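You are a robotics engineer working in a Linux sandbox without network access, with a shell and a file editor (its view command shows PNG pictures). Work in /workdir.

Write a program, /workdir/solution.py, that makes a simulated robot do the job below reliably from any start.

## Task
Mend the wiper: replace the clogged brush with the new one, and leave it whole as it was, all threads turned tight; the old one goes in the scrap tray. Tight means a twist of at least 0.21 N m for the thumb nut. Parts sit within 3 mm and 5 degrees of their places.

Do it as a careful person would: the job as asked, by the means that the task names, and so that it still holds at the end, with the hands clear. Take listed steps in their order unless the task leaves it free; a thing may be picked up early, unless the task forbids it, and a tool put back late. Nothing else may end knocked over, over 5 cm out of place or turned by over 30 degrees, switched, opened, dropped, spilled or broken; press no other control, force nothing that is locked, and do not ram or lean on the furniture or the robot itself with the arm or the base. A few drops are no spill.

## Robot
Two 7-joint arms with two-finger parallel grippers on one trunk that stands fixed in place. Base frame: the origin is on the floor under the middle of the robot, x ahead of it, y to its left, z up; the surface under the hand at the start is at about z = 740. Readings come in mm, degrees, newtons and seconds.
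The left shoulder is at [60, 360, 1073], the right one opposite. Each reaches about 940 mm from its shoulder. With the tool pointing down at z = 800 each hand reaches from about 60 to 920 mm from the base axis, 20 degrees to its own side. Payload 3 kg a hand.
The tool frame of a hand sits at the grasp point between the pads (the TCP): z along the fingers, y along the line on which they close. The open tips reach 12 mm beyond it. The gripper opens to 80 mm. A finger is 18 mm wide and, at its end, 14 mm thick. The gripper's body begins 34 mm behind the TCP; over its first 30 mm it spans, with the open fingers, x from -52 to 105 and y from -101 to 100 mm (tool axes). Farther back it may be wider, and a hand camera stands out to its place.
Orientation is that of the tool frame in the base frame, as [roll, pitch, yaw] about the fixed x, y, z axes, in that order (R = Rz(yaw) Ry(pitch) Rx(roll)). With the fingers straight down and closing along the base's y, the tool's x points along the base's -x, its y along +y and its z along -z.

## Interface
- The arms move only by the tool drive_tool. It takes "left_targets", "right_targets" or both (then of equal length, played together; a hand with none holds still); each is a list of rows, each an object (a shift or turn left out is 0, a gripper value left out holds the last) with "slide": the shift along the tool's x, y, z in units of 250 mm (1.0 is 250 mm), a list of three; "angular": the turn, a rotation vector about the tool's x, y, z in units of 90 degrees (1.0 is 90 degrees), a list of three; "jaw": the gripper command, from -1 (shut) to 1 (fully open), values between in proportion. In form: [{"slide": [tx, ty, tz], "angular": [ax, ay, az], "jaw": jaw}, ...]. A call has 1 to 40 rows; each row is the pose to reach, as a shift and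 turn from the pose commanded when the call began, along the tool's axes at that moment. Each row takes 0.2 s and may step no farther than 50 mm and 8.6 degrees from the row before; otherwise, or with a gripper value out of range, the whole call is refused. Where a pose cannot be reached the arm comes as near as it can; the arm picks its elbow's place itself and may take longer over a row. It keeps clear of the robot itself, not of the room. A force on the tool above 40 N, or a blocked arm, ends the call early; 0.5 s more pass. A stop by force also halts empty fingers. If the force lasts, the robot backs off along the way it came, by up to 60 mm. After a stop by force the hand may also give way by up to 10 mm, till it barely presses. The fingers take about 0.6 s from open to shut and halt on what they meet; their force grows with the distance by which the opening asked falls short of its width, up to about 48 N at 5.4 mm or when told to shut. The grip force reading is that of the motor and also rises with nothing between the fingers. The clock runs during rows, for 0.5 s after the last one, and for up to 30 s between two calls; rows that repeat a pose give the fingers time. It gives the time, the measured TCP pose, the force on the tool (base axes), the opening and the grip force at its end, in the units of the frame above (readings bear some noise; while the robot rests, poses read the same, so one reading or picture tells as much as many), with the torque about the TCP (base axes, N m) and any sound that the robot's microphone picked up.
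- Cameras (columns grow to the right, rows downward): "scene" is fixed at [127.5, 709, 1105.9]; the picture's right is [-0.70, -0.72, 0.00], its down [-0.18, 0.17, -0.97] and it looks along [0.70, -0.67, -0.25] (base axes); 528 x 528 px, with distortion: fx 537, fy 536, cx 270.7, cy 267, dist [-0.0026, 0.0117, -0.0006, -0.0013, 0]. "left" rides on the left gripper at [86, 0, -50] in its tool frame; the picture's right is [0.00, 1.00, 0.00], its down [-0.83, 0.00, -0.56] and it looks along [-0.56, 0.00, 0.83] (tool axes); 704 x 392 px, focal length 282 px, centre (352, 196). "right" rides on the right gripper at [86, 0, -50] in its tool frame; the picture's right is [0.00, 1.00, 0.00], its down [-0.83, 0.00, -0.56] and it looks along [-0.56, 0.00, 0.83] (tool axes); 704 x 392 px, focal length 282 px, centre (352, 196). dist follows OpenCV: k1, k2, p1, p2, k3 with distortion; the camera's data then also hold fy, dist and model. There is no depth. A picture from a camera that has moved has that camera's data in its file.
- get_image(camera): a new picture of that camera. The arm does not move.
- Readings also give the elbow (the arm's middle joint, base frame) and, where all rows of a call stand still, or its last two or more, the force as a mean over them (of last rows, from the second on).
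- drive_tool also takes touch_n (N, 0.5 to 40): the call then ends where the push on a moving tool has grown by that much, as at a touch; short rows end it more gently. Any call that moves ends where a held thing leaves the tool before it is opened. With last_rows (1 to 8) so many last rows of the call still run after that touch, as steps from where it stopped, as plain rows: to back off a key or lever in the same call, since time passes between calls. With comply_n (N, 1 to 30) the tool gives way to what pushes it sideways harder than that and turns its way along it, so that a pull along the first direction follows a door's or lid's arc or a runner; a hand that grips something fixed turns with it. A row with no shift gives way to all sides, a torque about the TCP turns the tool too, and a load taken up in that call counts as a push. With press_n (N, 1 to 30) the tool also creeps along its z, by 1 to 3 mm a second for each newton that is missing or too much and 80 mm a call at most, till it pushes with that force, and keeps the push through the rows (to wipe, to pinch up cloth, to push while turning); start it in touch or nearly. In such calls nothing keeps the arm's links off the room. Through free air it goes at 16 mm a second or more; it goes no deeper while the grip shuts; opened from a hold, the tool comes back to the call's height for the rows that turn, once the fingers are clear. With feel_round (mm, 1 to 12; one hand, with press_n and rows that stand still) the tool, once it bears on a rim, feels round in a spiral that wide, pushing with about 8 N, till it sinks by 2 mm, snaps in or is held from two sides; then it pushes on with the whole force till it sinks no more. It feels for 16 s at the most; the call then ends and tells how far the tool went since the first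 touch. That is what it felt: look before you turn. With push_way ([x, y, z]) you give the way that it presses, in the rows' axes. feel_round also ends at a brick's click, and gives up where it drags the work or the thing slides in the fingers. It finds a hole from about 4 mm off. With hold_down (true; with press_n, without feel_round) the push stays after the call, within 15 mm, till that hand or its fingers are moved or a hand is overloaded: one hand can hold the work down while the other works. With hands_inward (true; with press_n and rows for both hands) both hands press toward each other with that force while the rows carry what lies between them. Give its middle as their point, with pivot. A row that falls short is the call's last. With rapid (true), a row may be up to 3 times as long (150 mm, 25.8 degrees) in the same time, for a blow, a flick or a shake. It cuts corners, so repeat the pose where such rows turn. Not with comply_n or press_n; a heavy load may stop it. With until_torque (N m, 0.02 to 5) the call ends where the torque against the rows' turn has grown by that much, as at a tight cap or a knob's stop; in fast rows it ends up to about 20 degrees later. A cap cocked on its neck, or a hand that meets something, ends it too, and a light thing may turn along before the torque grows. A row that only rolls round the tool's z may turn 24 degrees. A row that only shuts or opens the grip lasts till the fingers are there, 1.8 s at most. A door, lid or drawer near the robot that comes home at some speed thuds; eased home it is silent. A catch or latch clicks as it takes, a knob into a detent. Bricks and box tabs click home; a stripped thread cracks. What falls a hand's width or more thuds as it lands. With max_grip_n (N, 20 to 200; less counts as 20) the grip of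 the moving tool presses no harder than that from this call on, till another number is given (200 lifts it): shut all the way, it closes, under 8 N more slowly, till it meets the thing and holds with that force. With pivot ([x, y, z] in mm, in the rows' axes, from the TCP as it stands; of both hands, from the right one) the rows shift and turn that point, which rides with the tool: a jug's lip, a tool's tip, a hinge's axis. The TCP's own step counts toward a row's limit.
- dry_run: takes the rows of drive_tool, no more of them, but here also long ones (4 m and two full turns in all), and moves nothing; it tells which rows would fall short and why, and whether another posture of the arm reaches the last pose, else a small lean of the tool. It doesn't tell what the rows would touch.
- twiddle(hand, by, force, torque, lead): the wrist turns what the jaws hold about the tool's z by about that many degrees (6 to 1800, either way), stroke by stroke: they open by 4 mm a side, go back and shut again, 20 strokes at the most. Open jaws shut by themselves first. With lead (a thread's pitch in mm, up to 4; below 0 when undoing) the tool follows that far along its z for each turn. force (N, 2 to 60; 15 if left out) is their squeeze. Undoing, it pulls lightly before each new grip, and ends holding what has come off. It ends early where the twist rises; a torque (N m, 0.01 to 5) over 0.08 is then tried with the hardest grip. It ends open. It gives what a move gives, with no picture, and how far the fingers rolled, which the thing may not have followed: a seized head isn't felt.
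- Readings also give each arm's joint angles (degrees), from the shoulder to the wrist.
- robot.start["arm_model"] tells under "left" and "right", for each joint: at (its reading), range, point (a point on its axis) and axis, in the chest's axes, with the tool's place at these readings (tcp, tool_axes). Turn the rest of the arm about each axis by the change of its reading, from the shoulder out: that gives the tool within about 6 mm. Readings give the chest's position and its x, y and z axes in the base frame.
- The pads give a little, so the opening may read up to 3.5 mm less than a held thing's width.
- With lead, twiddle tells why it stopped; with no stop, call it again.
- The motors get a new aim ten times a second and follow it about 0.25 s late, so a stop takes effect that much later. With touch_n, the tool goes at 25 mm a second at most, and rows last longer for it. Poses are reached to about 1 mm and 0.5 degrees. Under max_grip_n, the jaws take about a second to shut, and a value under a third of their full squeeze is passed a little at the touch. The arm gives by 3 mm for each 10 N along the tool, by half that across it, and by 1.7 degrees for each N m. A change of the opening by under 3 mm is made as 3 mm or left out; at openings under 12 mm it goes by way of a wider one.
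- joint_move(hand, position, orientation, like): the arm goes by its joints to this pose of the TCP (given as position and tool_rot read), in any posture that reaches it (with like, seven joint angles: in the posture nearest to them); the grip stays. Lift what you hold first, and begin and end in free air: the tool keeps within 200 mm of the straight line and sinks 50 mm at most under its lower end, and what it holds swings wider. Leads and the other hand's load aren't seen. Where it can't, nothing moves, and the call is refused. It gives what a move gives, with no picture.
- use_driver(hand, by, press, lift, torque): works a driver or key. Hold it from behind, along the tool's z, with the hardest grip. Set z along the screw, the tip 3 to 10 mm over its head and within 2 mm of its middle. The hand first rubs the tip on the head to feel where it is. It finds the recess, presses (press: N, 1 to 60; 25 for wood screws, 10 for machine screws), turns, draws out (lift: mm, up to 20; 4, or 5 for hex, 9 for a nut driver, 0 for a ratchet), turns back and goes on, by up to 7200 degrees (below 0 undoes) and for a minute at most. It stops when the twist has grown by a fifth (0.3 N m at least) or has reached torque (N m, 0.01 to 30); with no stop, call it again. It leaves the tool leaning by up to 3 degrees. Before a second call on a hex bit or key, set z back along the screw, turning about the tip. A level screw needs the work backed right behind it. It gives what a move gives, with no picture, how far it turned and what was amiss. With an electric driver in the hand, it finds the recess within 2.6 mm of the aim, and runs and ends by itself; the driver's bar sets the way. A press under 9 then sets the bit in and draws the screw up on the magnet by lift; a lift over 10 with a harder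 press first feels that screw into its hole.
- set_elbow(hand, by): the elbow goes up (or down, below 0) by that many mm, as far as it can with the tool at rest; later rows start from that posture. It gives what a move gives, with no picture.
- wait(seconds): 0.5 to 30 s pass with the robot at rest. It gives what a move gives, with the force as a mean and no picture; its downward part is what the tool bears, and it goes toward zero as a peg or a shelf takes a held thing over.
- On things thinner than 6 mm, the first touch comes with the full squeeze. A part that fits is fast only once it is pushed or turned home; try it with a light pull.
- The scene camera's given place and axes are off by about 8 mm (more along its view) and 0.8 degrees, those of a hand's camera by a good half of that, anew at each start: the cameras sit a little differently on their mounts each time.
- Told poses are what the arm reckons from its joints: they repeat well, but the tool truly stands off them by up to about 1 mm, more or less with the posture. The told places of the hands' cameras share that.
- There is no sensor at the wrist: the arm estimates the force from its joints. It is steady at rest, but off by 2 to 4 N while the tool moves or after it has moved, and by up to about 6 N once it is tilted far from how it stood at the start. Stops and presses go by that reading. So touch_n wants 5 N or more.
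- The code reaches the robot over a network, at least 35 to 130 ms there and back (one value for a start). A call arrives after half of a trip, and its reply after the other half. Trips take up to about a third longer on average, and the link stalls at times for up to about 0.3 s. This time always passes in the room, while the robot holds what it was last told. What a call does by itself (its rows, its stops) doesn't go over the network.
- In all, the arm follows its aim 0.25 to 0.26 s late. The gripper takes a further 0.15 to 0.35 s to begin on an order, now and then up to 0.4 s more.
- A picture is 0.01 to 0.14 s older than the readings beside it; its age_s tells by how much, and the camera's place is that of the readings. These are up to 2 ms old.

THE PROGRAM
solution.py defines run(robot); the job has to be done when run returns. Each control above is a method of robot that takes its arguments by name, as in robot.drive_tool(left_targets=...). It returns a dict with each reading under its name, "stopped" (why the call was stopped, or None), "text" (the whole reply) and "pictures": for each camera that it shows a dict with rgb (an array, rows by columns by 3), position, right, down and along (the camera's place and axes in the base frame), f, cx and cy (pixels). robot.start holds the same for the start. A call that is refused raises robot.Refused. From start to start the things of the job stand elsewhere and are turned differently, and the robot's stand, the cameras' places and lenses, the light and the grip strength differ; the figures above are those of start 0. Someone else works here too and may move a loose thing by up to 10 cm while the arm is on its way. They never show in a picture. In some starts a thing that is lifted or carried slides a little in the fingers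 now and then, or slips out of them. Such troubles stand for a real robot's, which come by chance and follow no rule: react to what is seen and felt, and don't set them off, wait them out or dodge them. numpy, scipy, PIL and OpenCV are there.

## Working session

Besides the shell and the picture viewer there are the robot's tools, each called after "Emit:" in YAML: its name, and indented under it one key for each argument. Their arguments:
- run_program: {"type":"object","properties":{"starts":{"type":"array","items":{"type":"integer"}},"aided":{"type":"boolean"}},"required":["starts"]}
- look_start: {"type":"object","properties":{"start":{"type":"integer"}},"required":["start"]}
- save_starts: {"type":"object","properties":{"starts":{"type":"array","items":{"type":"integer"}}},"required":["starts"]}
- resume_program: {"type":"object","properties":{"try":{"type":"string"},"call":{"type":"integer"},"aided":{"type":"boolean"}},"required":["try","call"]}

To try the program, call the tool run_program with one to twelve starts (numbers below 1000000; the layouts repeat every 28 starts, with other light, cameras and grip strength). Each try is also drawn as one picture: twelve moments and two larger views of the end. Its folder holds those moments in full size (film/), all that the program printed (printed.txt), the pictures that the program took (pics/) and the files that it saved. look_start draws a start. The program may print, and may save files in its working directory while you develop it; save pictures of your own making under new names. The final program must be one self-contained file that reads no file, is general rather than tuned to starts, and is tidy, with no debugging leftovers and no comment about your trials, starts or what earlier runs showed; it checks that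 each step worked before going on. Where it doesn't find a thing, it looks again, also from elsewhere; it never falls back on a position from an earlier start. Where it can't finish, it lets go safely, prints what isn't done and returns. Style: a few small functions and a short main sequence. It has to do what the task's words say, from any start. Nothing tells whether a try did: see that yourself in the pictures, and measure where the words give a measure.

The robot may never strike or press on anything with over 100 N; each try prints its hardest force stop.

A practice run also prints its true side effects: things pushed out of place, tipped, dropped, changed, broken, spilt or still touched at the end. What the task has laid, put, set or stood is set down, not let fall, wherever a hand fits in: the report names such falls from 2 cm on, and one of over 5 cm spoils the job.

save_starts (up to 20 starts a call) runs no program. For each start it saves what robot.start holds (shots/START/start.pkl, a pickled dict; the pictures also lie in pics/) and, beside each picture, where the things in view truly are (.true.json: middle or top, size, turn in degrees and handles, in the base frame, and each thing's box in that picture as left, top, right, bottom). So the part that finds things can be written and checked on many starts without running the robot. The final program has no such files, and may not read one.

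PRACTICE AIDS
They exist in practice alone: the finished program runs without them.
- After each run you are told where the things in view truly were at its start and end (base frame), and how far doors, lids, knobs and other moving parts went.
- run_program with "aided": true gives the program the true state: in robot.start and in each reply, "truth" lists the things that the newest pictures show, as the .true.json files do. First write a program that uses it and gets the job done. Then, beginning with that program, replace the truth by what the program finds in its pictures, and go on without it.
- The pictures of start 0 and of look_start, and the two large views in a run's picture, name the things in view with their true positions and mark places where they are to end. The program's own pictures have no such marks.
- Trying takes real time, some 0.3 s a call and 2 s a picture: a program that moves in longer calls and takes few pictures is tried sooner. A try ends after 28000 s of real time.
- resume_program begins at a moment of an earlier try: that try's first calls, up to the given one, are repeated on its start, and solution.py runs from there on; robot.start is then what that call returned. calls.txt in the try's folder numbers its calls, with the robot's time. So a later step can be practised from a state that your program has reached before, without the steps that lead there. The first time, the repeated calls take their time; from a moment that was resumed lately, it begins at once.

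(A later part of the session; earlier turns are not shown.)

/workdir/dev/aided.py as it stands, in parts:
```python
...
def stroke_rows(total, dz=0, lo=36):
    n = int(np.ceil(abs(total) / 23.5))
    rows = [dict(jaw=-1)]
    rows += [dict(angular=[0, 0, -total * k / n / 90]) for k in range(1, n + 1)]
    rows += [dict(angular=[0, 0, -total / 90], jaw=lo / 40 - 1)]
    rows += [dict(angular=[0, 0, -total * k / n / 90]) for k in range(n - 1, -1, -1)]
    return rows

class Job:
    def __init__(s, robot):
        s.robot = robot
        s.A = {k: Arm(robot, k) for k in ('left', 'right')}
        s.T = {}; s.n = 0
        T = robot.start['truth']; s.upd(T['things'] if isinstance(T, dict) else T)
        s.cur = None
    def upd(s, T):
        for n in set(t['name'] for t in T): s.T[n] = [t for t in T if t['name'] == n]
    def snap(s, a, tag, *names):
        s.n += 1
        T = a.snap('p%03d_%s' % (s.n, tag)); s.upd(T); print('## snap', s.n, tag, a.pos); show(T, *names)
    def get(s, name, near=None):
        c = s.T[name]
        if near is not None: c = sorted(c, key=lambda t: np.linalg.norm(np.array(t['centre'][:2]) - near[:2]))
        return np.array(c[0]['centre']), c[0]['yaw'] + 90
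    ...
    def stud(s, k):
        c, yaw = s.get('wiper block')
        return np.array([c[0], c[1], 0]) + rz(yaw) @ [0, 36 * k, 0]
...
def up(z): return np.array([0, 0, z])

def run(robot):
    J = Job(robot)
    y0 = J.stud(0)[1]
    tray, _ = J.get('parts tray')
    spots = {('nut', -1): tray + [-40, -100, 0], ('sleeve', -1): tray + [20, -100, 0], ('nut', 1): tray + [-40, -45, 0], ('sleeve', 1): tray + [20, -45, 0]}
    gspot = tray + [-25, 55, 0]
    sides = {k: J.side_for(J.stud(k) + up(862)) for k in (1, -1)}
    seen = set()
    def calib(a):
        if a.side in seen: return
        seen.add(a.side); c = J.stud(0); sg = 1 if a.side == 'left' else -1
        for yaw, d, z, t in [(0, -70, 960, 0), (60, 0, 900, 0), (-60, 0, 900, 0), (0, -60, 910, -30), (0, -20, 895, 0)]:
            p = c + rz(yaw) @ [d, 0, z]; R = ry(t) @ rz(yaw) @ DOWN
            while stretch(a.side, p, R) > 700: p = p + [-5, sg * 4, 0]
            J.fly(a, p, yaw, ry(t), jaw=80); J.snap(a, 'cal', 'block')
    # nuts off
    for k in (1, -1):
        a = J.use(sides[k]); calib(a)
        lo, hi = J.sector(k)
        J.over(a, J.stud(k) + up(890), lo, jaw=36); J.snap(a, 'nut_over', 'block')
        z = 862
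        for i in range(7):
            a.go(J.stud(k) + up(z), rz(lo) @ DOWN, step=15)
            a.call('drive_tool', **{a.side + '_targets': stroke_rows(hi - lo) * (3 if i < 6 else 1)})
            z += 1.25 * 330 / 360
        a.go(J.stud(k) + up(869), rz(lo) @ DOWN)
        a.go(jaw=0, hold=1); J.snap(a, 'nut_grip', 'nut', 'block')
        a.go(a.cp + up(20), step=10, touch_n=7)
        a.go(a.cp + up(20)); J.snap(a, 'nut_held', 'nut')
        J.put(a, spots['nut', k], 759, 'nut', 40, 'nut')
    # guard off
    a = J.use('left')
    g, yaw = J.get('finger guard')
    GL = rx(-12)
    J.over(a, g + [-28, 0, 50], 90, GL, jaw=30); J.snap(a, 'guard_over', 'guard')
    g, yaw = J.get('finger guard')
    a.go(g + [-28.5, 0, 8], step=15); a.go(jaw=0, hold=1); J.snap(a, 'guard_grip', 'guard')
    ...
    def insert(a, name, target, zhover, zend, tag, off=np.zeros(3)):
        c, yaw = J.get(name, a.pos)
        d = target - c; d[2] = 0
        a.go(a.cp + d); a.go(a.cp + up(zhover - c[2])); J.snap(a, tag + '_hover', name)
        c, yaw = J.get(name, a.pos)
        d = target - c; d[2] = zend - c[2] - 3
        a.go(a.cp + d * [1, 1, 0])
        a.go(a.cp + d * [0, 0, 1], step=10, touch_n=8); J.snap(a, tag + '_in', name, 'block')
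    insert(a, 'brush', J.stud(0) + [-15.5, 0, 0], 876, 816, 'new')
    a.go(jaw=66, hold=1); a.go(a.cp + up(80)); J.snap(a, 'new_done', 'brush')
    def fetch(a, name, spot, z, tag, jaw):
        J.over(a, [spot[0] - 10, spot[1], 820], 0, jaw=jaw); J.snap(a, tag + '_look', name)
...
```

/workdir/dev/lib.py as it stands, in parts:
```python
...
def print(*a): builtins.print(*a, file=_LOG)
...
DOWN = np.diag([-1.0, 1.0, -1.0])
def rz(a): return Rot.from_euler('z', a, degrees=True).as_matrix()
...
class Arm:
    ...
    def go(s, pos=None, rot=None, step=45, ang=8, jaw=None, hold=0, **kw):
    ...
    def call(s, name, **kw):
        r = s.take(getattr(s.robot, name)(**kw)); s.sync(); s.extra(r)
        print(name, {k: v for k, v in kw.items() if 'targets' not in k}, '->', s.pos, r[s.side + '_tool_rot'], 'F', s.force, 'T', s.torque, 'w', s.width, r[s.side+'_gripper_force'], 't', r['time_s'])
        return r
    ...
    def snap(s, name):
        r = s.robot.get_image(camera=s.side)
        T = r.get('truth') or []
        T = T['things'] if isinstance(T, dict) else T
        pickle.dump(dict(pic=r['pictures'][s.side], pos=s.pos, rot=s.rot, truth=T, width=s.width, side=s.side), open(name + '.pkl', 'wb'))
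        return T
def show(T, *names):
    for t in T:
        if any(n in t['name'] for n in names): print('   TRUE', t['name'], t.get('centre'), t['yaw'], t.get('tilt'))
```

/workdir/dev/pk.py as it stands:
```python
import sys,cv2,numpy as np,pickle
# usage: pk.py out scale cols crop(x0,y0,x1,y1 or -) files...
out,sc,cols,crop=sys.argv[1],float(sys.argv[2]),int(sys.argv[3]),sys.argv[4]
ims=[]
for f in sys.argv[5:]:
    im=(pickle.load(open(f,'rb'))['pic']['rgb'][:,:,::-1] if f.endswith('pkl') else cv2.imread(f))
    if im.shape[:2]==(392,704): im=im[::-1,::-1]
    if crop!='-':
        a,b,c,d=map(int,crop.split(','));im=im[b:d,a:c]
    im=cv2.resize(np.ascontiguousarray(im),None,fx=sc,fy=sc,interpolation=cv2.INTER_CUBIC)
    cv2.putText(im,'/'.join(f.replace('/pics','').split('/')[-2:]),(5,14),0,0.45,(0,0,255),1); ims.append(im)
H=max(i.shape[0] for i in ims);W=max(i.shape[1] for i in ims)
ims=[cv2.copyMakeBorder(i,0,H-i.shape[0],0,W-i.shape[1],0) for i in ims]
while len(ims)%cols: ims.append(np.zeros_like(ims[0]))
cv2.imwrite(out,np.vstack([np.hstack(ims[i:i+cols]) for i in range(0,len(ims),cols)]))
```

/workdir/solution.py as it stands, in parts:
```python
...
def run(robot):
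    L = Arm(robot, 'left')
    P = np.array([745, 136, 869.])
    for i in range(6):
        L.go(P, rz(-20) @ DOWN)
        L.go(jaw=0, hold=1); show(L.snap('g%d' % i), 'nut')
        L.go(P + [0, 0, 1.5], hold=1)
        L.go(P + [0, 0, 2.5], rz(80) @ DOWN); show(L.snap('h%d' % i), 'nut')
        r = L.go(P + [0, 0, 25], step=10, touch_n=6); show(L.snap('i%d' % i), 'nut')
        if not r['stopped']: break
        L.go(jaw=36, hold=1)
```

```bash
cd /workdir; python3 - <<'E'
s=open('dev/aided.py').read()
old=s[s.index("        for i in range(7):\n"):s.index("        a.go(a.cp + up(20)); J.snap(a, 'nut_held'")]
new='''        for i in range(6):
            a.go(J.stud(k) + up(z), rz(lo) @ DOWN, step=15)
            a.call('drive_tool', **{a.side + '_targets': stroke_rows(hi - lo) * 3})
            z += 1.25 * 330 / 360
        for i in range(8):
            a.go(J.stud(k) + up(869), rz(lo) @ DOWN)
            a.go(jaw=0, hold=1)
            a.go(J.stud(k) + up(870), rz(hi) @ DOWN); a.yaw = hi
            r = a.go(a.cp + up(18), step=10, touch_n=6); J.snap(a, 'nut_grip', 'nut', 'block')
            if not r['stopped']: break
            a.go(jaw=36)
        else: raise Stop('nut not free')
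'''
s=s.replace(old,new)
s=s.replace("class Job:","class Stop(Exception): pass\nclass Job:")
s=s.replace("print('## snap', s.n, tag, a.pos); show(T, *names)","""print('## snap', s.n, tag, a.pos); show(T, *names)
        if any(w in tag for w in ('held', 'hover', 'pick')) and a.width < 2:
            a.go([a.pos[0] - 20, a.pos[1], 950], jaw=80); T = a.snap('lost'); show(T, '')
            raise Stop('lost at ' + tag)""")
s=s.replace("def run(robot):\n","""def run(robot):
    try: work(robot)
    except Stop as e: builtins.print('STOP', e)
def work(robot):
""")
s=s.replace("""a.go(a.cp + d * [0, 0, 1], step=10, touch_n=8); J.snap(a, tag + '_in', name, 'block')
""","""a.go(a.cp + d * [0, 0, 1], step=10, touch_n=8); J.snap(a, tag + '_in', name, 'block')
        c, yaw = J.get(name, a.pos)
        if c[2] > zend + 2.5: raise Stop('not in: ' + tag)
""")
open('dev/aided.py','w').write(s)
E
cat dev/lib.py dev/aided.py > solution.py
```

```text
(no output)
```

Emit:
run_program:
  starts: [0,2,6,20,23,8,1,12,3,19]
  aided: true

```text
start 0: the program ran to its end; ended at 463 s after 284 calls; force stops 0; side effects: wh guard is still touched; picture: runs/009_start0/film.png
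truly, at the start (base frame, mm): orange flap bar middle [766.0, 100.0, 794.0], turned -90.0 degrees; spacer bar middle [745.0, 100.0, 804.0], turned -90.0 degrees; brush middle [812.0, 374.0, 750.0], turned -83.0 degrees; spacer sleeve middle [745.0, 136.0, 832.0], turned -90.0 degrees; spacer sleeve middle [745.0, 64.0, 832.0], turned -90.0 degrees; finger guard middle [742.0, 100.0, 855.0], turned -90.0 degrees; thumb nut middle [745.0, 136.0, 855.0], turned -90.0 degrees; thumb nut middle [745.0, 64.0, 855.0], turned -90.0 degrees; clogged brush middle [729.0, 100.0, 816.0], turned -90.0 degrees; scrap top [795.0, -200.0, 744.0], turned -90.0 degrees; parts tray middle [650.0, 370.0, 746.0], turned -90.0 degrees; scrap tray middle [795.0, -200.0, 755.0], turned -90.0 degrees; wiper block middle [745.0, 100.0, 802.0], turned -90.0 degrees; spares tray middle [814.0, 374.0, 747.0], turned -86.0 degrees
truly, at the end (base frame, mm): orange flap bar middle [766.0, 99.0, 794.0], turned -91.0 degrees; spacer bar middle [744.0, 100.0, 804.0], turned -91.0 degrees; brush middle [728.0, 99.0, 816.0], turned -90.0 degrees; spacer sleeve middle [745.0, 135.0, 832.0], turned -118.0 degrees; spacer sleeve middle [743.0, 63.0, 832.0], turned -92.0 degrees; finger guard middle [741.0, 99.0, 876.0], turned -90.0 degrees; thumb nut middle [611.0, 329.0, 752.0], turned -133.0 degrees; thumb nut middle [610.0, 277.0, 752.0], turned 128.0 degrees; clogged brush middle [795.0, -200.0, 750.0], turned -91.0 degrees; scrap top [795.0, -199.0, 744.0], turned -90.0 degrees; wiper block middle [744.0, 99.0, 802.0], turned -91.0 degrees; leaflet middle [1006.0, 77.0, 873.0], turned -89.0 degrees; parts tray middle [651.0, 376.0, 746.0], turned -90.0 degrees; spares tray middle [814.0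, 374.0, 747.0], turned -86.0 degrees; scrap tray middle [795.0, -199.0, 755.0], turned -90.0 degrees
STOP not in: guard

start 2: the program ran to its end; ended at 312 s after 163 calls; force stops 0; side effects: none; picture: runs/009_start2/film.png
truly, at the start (base frame, mm): orange flap bar middle [766.0, 0.0, 794.0], turned -90.0 degrees; spacer bar middle [745.0, 0.0, 804.0], turned -90.0 degrees; brush middle [824.0, 265.0, 750.0], turned -88.0 degrees; spacer sleeve middle [745.0, 36.0, 832.0], turned -90.0 degrees; spacer sleeve middle [745.0, -36.0, 832.0], turned -90.0 degrees; finger guard middle [742.0, 0.0, 855.0], turned -90.0 degrees; thumb nut middle [745.0, 36.0, 855.0], turned -90.0 degrees; thumb nut middle [745.0, -36.0, 855.0], turned -90.0 degrees; clogged brush middle [729.0, 0.0, 816.0], turned -90.0 degrees; scrap top [795.0, -300.0, 744.0], turned -90.0 degrees; parts tray middle [650.0, 270.0, 746.0], turned -90.0 degrees; spares tray middle [825.0, 266.0, 747.0], turned -91.0 degrees; wiper block middle [745.0, 0.0, 802.0], turned -90.0 degrees
truly, at the end (base frame, mm): orange flap bar middle [765.0, -1.0, 794.0], turned -91.0 degrees; spacer bar middle [744.0, 0.0, 804.0], turned -91.0 degrees; brush middle [824.0, 265.0, 750.0], turned -88.0 degrees; spacer sleeve middle [671.0, 225.0, 754.0], turned -91.0 degrees; spacer sleeve middle [670.0, 170.0, 754.0], turned -89.0 degrees; finger guard middle [653.0, 326.0, 757.0], turned -90.0 degrees; thumb nut middle [610.0, 220.0, 752.0], turned -132.0 degrees; thumb nut middle [610.0, 166.0, 752.0], turned -75.0 degrees; clogged brush middle [728.0, -1.0, 816.0], turned -91.0 degrees; scrap top [795.0, -300.0, 744.0], turned -90.0 degrees; wiper block middle [743.0, -1.0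, 802.0], turned -91.0 degrees; parts tray middle [650.0, 266.0, 746.0], turned -90.0 degrees; spares tray middle [825.0, 266.0, 747.0], turned -91.0 degrees; leaflet middle [1041.0, -3.0, 873.0], turned -84.0 degrees; scrap tray middle [795.0, -300.0, 755.0], turned -90.0 degrees
STOP lost at old_held

start 6: the program ran to its end; ended at 646 s after 363 calls; force stops 0; side effects: none; picture: runs/009_start6/film.png
truly, at the start (base frame, mm): orange flap bar middle [766.0, -50.0, 794.0], turned -90.0 degrees; spacer bar middle [745.0, -50.0, 804.0], turned -90.0 degrees; brush middle [861.0, 214.0, 750.0], turned -63.0 degrees; spacer sleeve middle [745.0, -14.0, 832.0], turned -90.0 degrees; finger guard middle [742.0, -50.0, 855.0], turned -90.0 degrees; thumb nut middle [745.0, -14.0, 855.0], turned -90.0 degrees; thumb nut middle [745.0, -86.0, 855.0], turned -90.0 degrees; clogged brush middle [729.0, -50.0, 816.0], turned -90.0 degrees; scrap top [795.0, -350.0, 744.0], turned -90.0 degrees; scrap tray middle [795.0, -350.0, 755.0], turned -90.0 degrees; parts tray middle [650.0, 220.0, 746.0], turned -90.0 degrees; wiper block middle [745.0, -50.0, 802.0], turned -90.0 degrees; spares tray middle [862.0, 215.0, 747.0], turned -66.0 degrees
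truly, at the end (base frame, mm): orange flap bar middle [765.0, -50.0, 794.0], turned -90.0 degrees; spacer bar middle [743.0, -50.0, 804.0], turned -90.0 degrees; brush middle [728.0, -51.0, 816.0], turned -90.0 degrees; finger guard middle [740.0, -50.0, 855.0], turned -90.0 degrees; thumb nut middle [743.0, -14.0, 856.0], turned -45.0 degrees; thumb nut middle [743.0, -86.0, 856.0], turned 179.0 degrees; clogged brush middle [794.0, -349.0, 750.0], turned -90.0 degrees; scrap top [796.0, -350.0, 744.0], turned -90.0 degrees; wiper block middle [743.0, -50.0, 802.0], turned -90.0 degrees; parts tray middle [653.0, 234.0, 746.0], turned -90.0 degrees; scrap tray middle [796.0, -350.0, 755.0], turned -90.0 degrees; leaflet middle [1028.0, -140.0, 873.0], turned -92.0 degrees; spares tray middle [862.0, 215.0, 747.0], turned -66.0 degrees

start 20: the program ran to its end; ended at 185 s after 76 calls; force stops 0; side effects: none; picture: runs/009_start20/film.png
truly, at the start (base frame, mm): orange flap bar middle [766.0, -100.0, 794.0], turned -90.0 degrees; spacer bar middle [745.0, -100.0, 804.0], turned -90.0 degrees; brush middle [824.0, 182.0, 750.0], turned -78.0 degrees; spacer sleeve middle [745.0, -136.0, 832.0], turned -90.0 degrees; finger guard middle [742.0, -100.0, 855.0], turned -90.0 degrees; thumb nut middle [745.0, -64.0, 855.0], turned -90.0 degrees; thumb nut middle [745.0, -136.0, 855.0], turned -90.0 degrees; clogged brush middle [729.0, -100.0, 816.0], turned -90.0 degrees; scrap top [795.0, -400.0, 744.0], turned -90.0 degrees; scrap tray middle [795.0, -400.0, 755.0], turned -90.0 degrees; parts tray middle [650.0, 170.0, 746.0], turned -90.0 degrees; spares tray middle [826.0, 183.0, 747.0], turned -81.0 degrees; wiper block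 middle [745.0, -100.0, 802.0], turned -90.0 degrees
truly, at the end (base frame, mm): orange flap bar middle [751.0, -78.0, 794.0], turned -78.0 degrees; spacer bar middle [730.0, -82.0, 804.0], turned -78.0 degrees; brush middle [824.0, 182.0, 750.0], turned -78.0 degrees; finger guard middle [727.0, -82.0, 855.0], turned -79.0 degrees; thumb nut middle [671.0, 29.0, 750.0], turned -35.0 degrees; thumb nut middle [737.0, -117.0, 855.0], turned -78.0 degrees; clogged brush middle [715.0, -85.0, 816.0], turned -78.0 degrees; scrap top [795.0, -400.0, 744.0], turned -90.0 degrees; wiper block middle [730.0, -82.0, 802.0], turned -78.0 degrees; parts tray middle [649.0, 174.0, 746.0], turned -89.0 degrees; spares tray middle [826.0, 183.0, 747.0], turned -81.0 degrees; leaflet middle [1007.0, -164.0, 873.0], turned -92.0 degrees; scrap tray middle [795.0, -400.0, 755.0], turned -90.0 degrees
STOP nut not free

start 23: the program ran to its end; ended at 358 s after 190 calls; force stops 0; side effects: wh brush is still touched; picture: runs/009_start23/film.png
truly, at the start (base frame, mm): orange flap bar middle [766.0, 0.0, 794.0], turned -90.0 degrees; spacer bar middle [745.0, 0.0, 804.0], turned -90.0 degrees; brush middle [896.0, 259.0, 750.0], turned -98.0 degrees; spacer sleeve middle [745.0, 36.0, 832.0], turned -90.0 degrees; spacer sleeve middle [745.0, -36.0, 832.0], turned -90.0 degrees; finger guard middle [742.0, 0.0, 855.0], turned -90.0 degrees; thumb nut middle [745.0, 36.0, 855.0], turned -90.0 degrees; thumb nut middle [745.0, -36.0, 855.0], turned -90.0 degrees; clogged brush middle [729.0, 0.0, 816.0], turned -90.0 degrees; scrap top [795.0, -300.0, 744.0], turned -90.0 degrees; scrap tray middle [795.0, -300.0, 755.0], turned -90.0 degrees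; parts tray middle [650.0, 270.0, 746.0], turned -90.0 degrees; wiper block middle [745.0, 0.0, 802.0], turned -90.0 degrees
truly, at the end (base frame, mm): orange flap bar middle [767.0, -1.0, 794.0], turned -91.0 degrees; spacer bar middle [745.0, 0.0, 804.0], turned -91.0 degrees; brush middle [729.0, -1.0, 868.0], turned -90.0 degrees; spacer sleeve middle [671.0, 223.0, 754.0], turned -95.0 degrees; spacer sleeve middle [670.0, 168.0, 754.0], turned -91.0 degrees; finger guard middle [654.0, 325.0, 757.0], turned -90.0 degrees; thumb nut middle [611.0, 223.0, 752.0], turned -129.0 degrees; thumb nut middle [613.0, 170.0, 752.0], turned -74.0 degrees; clogged brush middle [795.0, -300.0, 750.0], turned -91.0 degrees; scrap top [795.0, -300.0, 744.0], turned -90.0 degrees; wiper block middle [745.0, -1.0, 802.0], turned -91.0 degrees; parts tray middle [651.0, 267.0, 746.0], turned -90.0 degrees; leaflet middle [1032.0, -90.0, 873.0], turned -93.0 degrees; scrap tray middle [795.0, -300.0, 755.0], turned -90.0 degrees; spares tray middle [897.0, 259.0, 747.0], turned -101.0 degrees
STOP not in: new

start 8: the program ran to its end; ended at 349 s after 190 calls; force stops 0; side effects: wh brush is still touched; picture: runs/009_start8/film.png
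truly, at the start (base frame, mm): orange flap bar middle [766.0, 100.0, 794.0], turned -90.0 degrees; spacer bar middle [745.0, 100.0, 804.0], turned -90.0 degrees; brush middle [866.0, 373.0, 750.0], turned -108.0 degrees; spacer sleeve middle [745.0, 136.0, 832.0], turned -90.0 degrees; spacer sleeve middle [745.0, 64.0, 832.0], turned -90.0 degrees; finger guard middle [742.0, 100.0, 855.0], turned -90.0 degrees; thumb nut middle [745.0, 136.0, 855.0], turned -90.0 degrees; thumb nut middle [745.0, 64.0, 855.0], turned -90.0 degrees; clogged brush middle [729.0, 100.0, 816.0], turned -90.0 degrees; scrap top [795.0, -200.0, 744.0], turned -90.0 degrees; parts tray middle [650.0, 370.0, 746.0], turned -90.0 degrees; scrap tray middle [795.0, -200.0, 755.0], turned -90.0 degrees; wiper block middle [745.0, 100.0, 802.0], turned -90.0 degrees; spares tray middle [868.0, 374.0, 747.0], turned -111.0 degrees
truly, at the end (base frame, mm): orange flap bar middle [765.0, 99.0, 794.0], turned -91.0 degrees; spacer bar middle [744.0, 99.0, 804.0], turned -91.0 degrees; brush middle [728.0, 100.0, 854.0], turned -90.0 degrees; spacer sleeve middle [671.0, 325.0, 754.0], turned -90.0 degrees; spacer sleeve middle [673.0, 270.0, 754.0], turned -104.0 degrees; finger guard middle [654.0, 425.0, 757.0], turned -90.0 degrees; thumb nut middle [611.0, 323.0, 752.0], turned -134.0 degrees; thumb nut middle [612.0, 266.0, 752.0], turned -74.0 degrees; clogged brush middle [796.0, -201.0, 750.0], turned -91.0 degrees; scrap top [796.0, -200.0, 744.0], turned -90.0 degrees; wiper block middle [743.0, 100.0, 802.0], turned -91.0 degrees; parts tray middle [650.0, 366.0, 746.0], turned -90.0 degrees; leaflet middle [1023.0, -10.0, 873.0], turned -92.0 degrees; scrap tray middle [796.0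, -200.0, 755.0], turned -90.0 degrees; spares tray middle [868.0, 374.0, 747.0], turned -111.0 degrees
STOP not in: new

start 1: the program ran to its end; ended at 714 s after 388 calls; force stops 0; side effects: none; picture: runs/009_start1/film.png
truly, at the start (base frame, mm): orange flap bar middle [766.0, 50.0, 794.0], turned -90.0 degrees; spacer bar middle [745.0, 50.0, 804.0], turned -90.0 degrees; brush middle [832.0, 363.0, 750.0], turned -100.0 degrees; spacer sleeve middle [745.0, 14.0, 832.0], turned -90.0 degrees; finger guard middle [742.0, 50.0, 855.0], turned -90.0 degrees; thumb nut middle [745.0, 86.0, 855.0], turned -90.0 degrees; thumb nut middle [745.0, 14.0, 855.0], turned -90.0 degrees; clogged brush middle [729.0, 50.0, 816.0], turned -90.0 degrees; scrap top [795.0, -250.0, 744.0], turned -90.0 degrees; scrap tray middle [795.0, -250.0, 755.0], turned -90.0 degrees; parts tray middle [650.0, 320.0, 746.0], turned -90.0 degrees; wiper block middle [745.0, 50.0, 802.0], turned -90.0 degrees; spares tray middle [833.0, 363.0, 747.0], turned -103.0 degrees
truly, at the end (base frame, mm): orange flap bar middle [762.0, 52.0, 794.0], turned -90.0 degrees; spacer bar middle [741.0, 52.0, 804.0], turned -90.0 degrees; brush middle [725.0, 52.0, 816.0], turned -90.0 degrees; finger guard middle [738.0, 52.0, 855.0], turned -90.0 degrees; thumb nut middle [741.0, 88.0, 855.0], turned -47.0 degrees; thumb nut middle [741.0, 16.0, 855.0], turned -67.0 degrees; clogged brush middle [796.0, -250.0, 750.0], turned -91.0 degrees; scrap top [795.0, -250.0, 744.0], turned -90.0 degrees; wiper block middle [741.0, 52.0, 802.0], turned -90.0 degrees; scrap tray middle [795.0, -250.0, 755.0], turned -90.0 degrees; leaflet middle [1029.0, -59.0,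 873.0], turned -97.0 degrees; parts tray middle [652.0, 335.0, 746.0], turned -90.0 degrees; spares tray middle [833.0, 363.0, 747.0], turned -103.0 degrees

start 12: the program ran to its end; ended at 343 s after 190 calls; force stops 0; side effects: wh brush is still touched; picture: runs/009_start12/film.png
truly, at the start (base frame, mm): orange flap bar middle [766.0, 0.0, 794.0], turned -90.0 degrees; spacer bar middle [745.0, 0.0, 804.0], turned -90.0 degrees; brush middle [852.0, 299.0, 750.0], turned -60.0 degrees; finger guard middle [742.0, 0.0, 855.0], turned -90.0 degrees; thumb nut middle [745.0, 36.0, 855.0], turned -90.0 degrees; thumb nut middle [745.0, -36.0, 855.0], turned -90.0 degrees; clogged brush middle [729.0, 0.0, 816.0], turned -90.0 degrees; scrap top [795.0, -300.0, 744.0], turned -90.0 degrees; parts tray middle [650.0, 270.0, 746.0], turned -90.0 degrees; scrap tray middle [795.0, -300.0, 755.0], turned -90.0 degrees; wiper block middle [745.0, 0.0, 802.0], turned -90.0 degrees
truly, at the end (base frame, mm): orange flap bar middle [767.0, 0.0, 794.0], turned -90.0 degrees; spacer bar middle [745.0, 1.0, 804.0], turned -90.0 degrees; brush middle [730.0, 0.0, 869.0], turned -90.0 degrees; spacer sleeve middle [670.0, 224.0, 754.0], turned -91.0 degrees; spacer sleeve middle [670.0, 170.0, 754.0], turned -88.0 degrees; finger guard middle [654.0, 326.0, 757.0], turned -90.0 degrees; thumb nut middle [610.0, 221.0, 752.0], turned -133.0 degrees; thumb nut middle [610.0, 166.0, 752.0], turned -72.0 degrees; clogged brush middle [795.0, -299.0, 750.0], turned -90.0 degrees; scrap top [795.0, -300.0, 744.0], turned -90.0 degrees; wiper block middle [745.0, 0.0, 802.0], turned -90.0 degrees; leaflet middle [1007.0, -85.0, 873.0],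 turned -81.0 degrees; parts tray middle [651.0, 266.0, 746.0], turned -90.0 degrees; scrap tray middle [795.0, -300.0, 755.0], turned -90.0 degrees; spares tray middle [853.0, 300.0, 747.0], turned -63.0 degrees
STOP not in: new

start 3: the program ran to its end; ended at 350 s after 190 calls; force stops 0; side effects: wh brush is still touched; picture: runs/009_start3/film.png
truly, at the start (base frame, mm): orange flap bar middle [766.0, 0.0, 794.0], turned -90.0 degrees; spacer bar middle [745.0, 0.0, 804.0], turned -90.0 degrees; brush middle [810.0, 243.0, 750.0], turned -84.0 degrees; spacer sleeve middle [745.0, 36.0, 832.0], turned -90.0 degrees; finger guard middle [742.0, 0.0, 855.0], turned -90.0 degrees; thumb nut middle [745.0, 36.0, 855.0], turned -90.0 degrees; thumb nut middle [745.0, -36.0, 855.0], turned -90.0 degrees; clogged brush middle [729.0, 0.0, 816.0], turned -90.0 degrees; scrap top [795.0, -300.0, 744.0], turned -90.0 degrees; parts tray middle [650.0, 270.0, 746.0], turned -90.0 degrees; scrap tray middle [795.0, -300.0, 755.0], turned -90.0 degrees; wiper block middle [745.0, 0.0, 802.0], turned -90.0 degrees; spares tray middle [811.0, 244.0, 747.0], turned -87.0 degrees
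truly, at the end (base frame, mm): orange flap bar middle [767.0, -1.0, 794.0], turned -91.0 degrees; spacer bar middle [745.0, -1.0, 804.0], turned -91.0 degrees; brush middle [729.0, -1.0, 853.0], turned -90.0 degrees; spacer sleeve middle [670.0, 223.0, 754.0], turned -91.0 degrees; spacer sleeve middle [670.0, 168.0, 754.0], turned -95.0 degrees; finger guard middle [653.0, 324.0, 757.0], turned -90.0 degrees; thumb nut middle [610.0, 222.0, 752.0], turned -127.0 degrees; thumb nut middle [611.0, 169.0, 752.0], turned -73.0 degrees; clogged brush middle [795.0, -300.0, 750.0], turned -91.0 degrees; scrap top [795.0, -300.0, 744.0], turned -90.0 degrees; wiper block middle [745.0, -1.0, 802.0], turned -91.0 degrees; spares tray middle [811.0, 244.0, 747.0], turned -87.0 degrees; parts tray middle [651.0, 268.0, 746.0], turned -90.0 degrees; leaflet middle [1031.0, -17.0, 873.0], turned -92.0 degrees; scrap tray middle [795.0, -300.0, 755.0], turned -90.0 degrees
STOP not in: new

start 19: the program ran to its end; ended at 349 s after 192 calls; force stops 0; side effects: wh brush is still touched; picture: runs/009_start19/film.png
truly, at the start (base frame, mm): orange flap bar middle [766.0, -50.0, 794.0], turned -90.0 degrees; spacer bar middle [745.0, -50.0, 804.0], turned -90.0 degrees; brush middle [849.0, 198.0, 750.0], turned -80.0 degrees; spacer sleeve middle [745.0, -14.0, 832.0], turned -90.0 degrees; spacer sleeve middle [745.0, -86.0, 832.0], turned -90.0 degrees; finger guard middle [742.0, -50.0, 855.0], turned -90.0 degrees; thumb nut middle [745.0, -14.0, 855.0], turned -90.0 degrees; thumb nut middle [745.0, -86.0, 855.0], turned -90.0 degrees; clogged brush middle [729.0, -50.0, 816.0], turned -90.0 degrees; scrap top [795.0, -350.0, 744.0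], turned -90.0 degrees; parts tray middle [650.0, 220.0, 746.0], turned -90.0 degrees; spares tray middle [850.0, 199.0, 747.0], turned -83.0 degrees; wiper block middle [745.0, -50.0, 802.0], turned -90.0 degrees
truly, at the end (base frame, mm): orange flap bar middle [767.0, -50.0, 794.0], turned -90.0 degrees; spacer bar middle [745.0, -50.0, 804.0], turned -90.0 degrees; brush middle [729.0, -50.0, 853.0], turned -90.0 degrees; spacer sleeve middle [671.0, 174.0, 754.0], turned -90.0 degrees; spacer sleeve middle [669.0, 120.0, 754.0], turned -90.0 degrees; finger guard middle [651.0, 275.0, 757.0], turned -90.0 degrees; thumb nut middle [610.0, 172.0, 752.0], turned -134.0 degrees; thumb nut middle [610.0, 118.0, 752.0], turned -82.0 degrees; clogged brush middle [796.0, -350.0, 750.0], turned -90.0 degrees; scrap top [796.0, -350.0, 744.0], turned -90.0 degrees; wiper block middle [745.0, -50.0, 802.0], turned -90.0 degrees; parts tray middle [650.0, 217.0, 746.0], turned -90.0 degrees; spares tray middle [850.0, 199.0, 747.0], turned -83.0 degrees; leaflet middle [1044.0, 20.0, 873.0], turned -91.0 degrees; scrap tray middle [796.0, -350.0, 755.0], turned -90.0 degrees
STOP not in: new
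```

```bash
cd /workdir; cat > dev/lg.sh <<'E'
#!/bin/bash
# lg.sh run from to
sed -n "/$2/,/$3/p" runs/$1/log.txt | sed -E 's/the commanded pose.*//; s/the force on the tool changed by as much as was asked/TOUCH/; s/\.0\b//g; s/ +/ /g; s/\[ /[/g' | cut -c1-150 | head -${4:-60}
E
chmod +x dev/lg.sh; echo 20; grep -A3 '## snap' runs/009_start20/log.txt | grep -E 'snap|TRUE' | head -32; echo 2; dev/lg.sh 009_start2 old_over old_held 20; echo 3; dev/lg.sh 009_start3 new_over new_in 32
```

```text
20
## snap 1 cal [674.8 -99.6 960.4]
   TRUE wiper block [745.0, -100.0, 802.0] -90.0 0
## snap 2 cal [ 744.8 -100.   899.9]
   TRUE wiper block [745.0, -100.0, 802.0] -90.0 0
## snap 3 cal [ 745.3 -100.1  900. ]
   TRUE wiper block [745.0, -100.0, 802.0] -90.0 0
## snap 4 cal [684.6 -99.4 909.9]
   TRUE wiper block [745.0, -100.0, 802.0] -90.0 0
## snap 5 cal [ 724.5 -100.1  895. ]
   TRUE wiper block [745.0, -100.0, 802.0] -90.0 0
## snap 6 nut_over [744.7 -63.4 890.6]
   TRUE wiper block [745.0, -100.0, 802.0] -90.0 0
## snap 7 nut_grip [744.9 -62.6 869.6]
   TRUE thumb nut [745.0, -64.0, 862.0] -154.0 0
   TRUE thumb nut [745.0, -136.0, 855.0] -90.0 0
   TRUE wiper block [745.0, -100.0, 802.0] -90.0 0
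## snap 8 nut_grip [746.  -64.6 878.5]
   TRUE thumb nut [746.0, -66.0, 872.0] -46.0 1
   TRUE thumb nut [745.0, -136.0, 855.0] -90.0 0
   TRUE wiper block [744.0, -100.0, 802.0] -90.0 0
## snap 9 nut_grip [744.5 -60.2 864.2]
   TRUE thumb nut [748.0, -63.0, 861.0] 84.0 90
   TRUE thumb nut [744.0, -127.0, 855.0] -84.0 0
   TRUE wiper block [741.0, -91.0, 802.0] -84.0 0
## snap 10 nut_grip [740.8 -55.  879.5]
   TRUE thumb nut [742.0, -51.0, 865.0] 71.0 74
   TRUE thumb nut [742.0, -121.0, 855.0] -83.0 0
   TRUE wiper block [737.0, -85.0, 802.0] -83.0 0
## snap 11 nut_grip [729.5 -45.6 869.7]
   TRUE thumb nut [731.0, -34.0, 861.0] 87.0 89
   TRUE thumb nut [738.0, -117.0, 855.0] -79.0 0
   TRUE wiper block [731.0, -82.0, 802.0] -80.0 0
2
## snap 38 old_over [713.4 -1.1 914.3]
 TRUE clogged brush [728, 0, 816] -91 0
go [714. 0. 820.] -> [7.139e+02 -2.000e-01 8.199e+02] [179.9, -19.8, -0.2] F [-1.7 -0.2 2.7] T [0.02 -0.08 0.18] w 70 0 t 306
go [714. 0. 820.] -> [7.139e+02 -4.000e-01 8.199e+02] [179.9, -19.8, -0.2] F [-1.9 -0.2 2.7] T [0.03 -0.07 0.18] w 49.5 43.6 t 307.9
## snap 39 old_grip [7.139e+02 -4.000e-01 8.199e+02]
 TRUE clogged brush [728, 0, 816] -91 0
 >> stopped in row 5 (right hand): the held thing left the tool; 
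go [714. 0. 880.] -> [7.137e+02 -4.000e-01 8.674e+02] [179.9, -19.9, -0.2] F [0.1 2.9 3.2] T [-0.38 0.22 -0.02] w 39.6 0.1 t 310.3
go [7.137e+02 -4.000e-01 8.824e+02] -> [7.133e+02 -8.000e-01 8.813e+02] [179.9, -19.8, -0.2] F [-1.8 1.4 0.6] T [-0.29 -0.13 -0.01] w 0 31.1 t 311.1
## snap 40 old_held [7.133e+02 -8.000e-01 8.813e+02]
3
## snap 43 new_over [794.6 240.9 820.6]
 TRUE brush [810, 243, 750] -84 0
 TRUE clogged brush [795, -300, 750] -91 0
go [796.1 241.5 785. ] -> [794.8 241.2 785.1] [-179.9, -19.9, 6.1] F [-0.6 0.7 -3.5] T [-0.03 -0.21 0.08] w 70.3 0.1 t 337.4
go [796.1 241.5 759.5] -> [794.9 241.8 759.6] [-179.9, -19.9, 6.1] F [-2.7 0. -0.4] T [-0.01 -0.23 0.11] w 70.3 0.1 t 339
go [796.1 241.5 759.5] -> [794.4 241. 759.4] [-179.8, -20.3, 6] F [-1.3 0.1 -2.7] T [-0.02 -0.23 0.05] w 49.3 36.2 t 340.9
## snap 44 new_grip [794.4 241. 759.4]
 TRUE brush [810, 242, 750] -84 0
 TRUE clogged brush [795, -300, 750] -91 0
go [796.1 241.5 915. ] -> [794.1 241.3 914.6] [-179.9, -20, 6] F [-1.1 -1.2 -3.2] T [0.16 -0.14 0.12] w 49.3 36.4 t 342.5
go [690. -1. 915.] -> [6.876e+02 -9.000e-01 9.146e+02] [-179.9, -20.3, 0] F [-1.3 1. -3.3] T [-0.09 -0.11 0.07] w 49.3 36.1 t 344.3
go [690. -1. 895.] -> [688.6 -2. 895.4] [180, -20.3, 0] F [-2.2 -0.3 -2.3] T [-0.02 -0.18 0.13] w 49.3 36.1 t 345.1
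## snap 45 new_held [688.6 -2. 895.4]
 TRUE brush [704, -2, 885] -90 0
 TRUE clogged brush [795, -300, 750] -91 0
 TRUE wiper block [745, -1, 802] -91 0
go [715.5 0. 895. ] -> [7.140e+02 3.000e-01 8.948e+02] [180, -20.2, 0] F [-2.8 0.2 -3.9] T [-0.15 -0.32 0.08] w 49.3 35.8 t 346.2
go [715.5 0. 886. ] -> [7.141e+02 1.000e-01 8.861e+02] [-180, -20.3, 0] F [-3.1 -0.1 -1.5] T [0.04 -0.24 0.06] w 49.3 35.4 t 347
## snap 46 new_hover [7.141e+02 1.000e-01 8.861e+02]
 TRUE brush [730, 0, 877] -90 0
 TRUE clogged brush [795, -300, 750] -91 0
go [715. -1. 886.] -> [713.5 -1. 885.7] [-180, -20.3, 0] F [-1.9 0.7 -2.2] T [-0.11 -0.14 0.03] w 49.3 35.9 t 348
 >> stopped in row 4 (left hand): TOUCH; 
go [715. -1. 822.] -> [713.6 -1.1 862.9] [-180, -20.2, -0.1] F [-0.9 -0.8 -4.1] T [0.11 -0.26 0.03] w 49.3 36 t 349.9
## snap 47 new_in [713.6 -1.1 862.9]
```

```bash
cd /workdir; R=runs/009_start1; ls $R/*.pkl | sed 's/.*\///; s/.pkl//' | tr '\n' ' '; python3 dev/pk.py /tmp/a.png 1 2 - $R/*old_over.pkl $R/*new_over.pkl $R/*new_held.pkl $R/*new_hover.pkl $R/*guard_held3.pkl $R/*guard_hover.pkl $(ls $R/*sleeve_hover.pkl | head -1) $(ls $R/*nut_hover.pkl | head -1)
```

```text
p001_cal p002_cal p003_cal p004_cal p005_cal p006_nut_over p007_nut_grip p008_nut_grip p009_nut_held p010_nut_held2 p011_nut_put p012_nut_over p013_nut_grip p014_nut_grip p015_nut_held p016_nut_held2 p017_nut_put p018_guard_over p019_guard_grip p020_guard_held p021_guard_held2 p022_guard_put p023_sleeve_over p024_sleeve_grip p025_sleeve_held p026_sleeve_held2 p027_sleeve_put p028_sleeve_over p029_sleeve_grip p030_sleeve_held p031_sleeve_held2 p032_sleeve_put p033_cal p034_cal p035_cal p036_cal p037_cal p038_old_over p039_old_grip p040_old_held p041_old_held2 p042_old_put p043_new_over p044_new_grip p045_new_held p046_new_hover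 p047_new_in p048_new_done p049_sleeve_look p050_sleeve_pick p051_sleeve_held3 p052_sleeve_hover p053_sleeve_in p054_sleeve_done p055_sleeve_look p056_sleeve_pick p057_sleeve_held3 p058_sleeve_hover p059_sleeve_in p060_sleeve_done p061_guard_look p062_guard_pick p063_guard_held3 p064_guard_hover p065_guard_in p066_guard_done p067_nut_look p068_nut_pick p069_nut_held3 p070_nut_hover p071_nut_in p072_nut_turn p073_nut_turn p074_nut_turn p075_nut_turn p076_nut_turn p077_nut_tight p078_nut_done p079_nut_look p080_nut_pick p081_nut_held3 p082_nut_hover p083_nut_in p084_nut_turn p085_nut_turn p086_nut_turn p087_nut_turn p088_nut_turn p089_nut_tight p090_nut_done 
```

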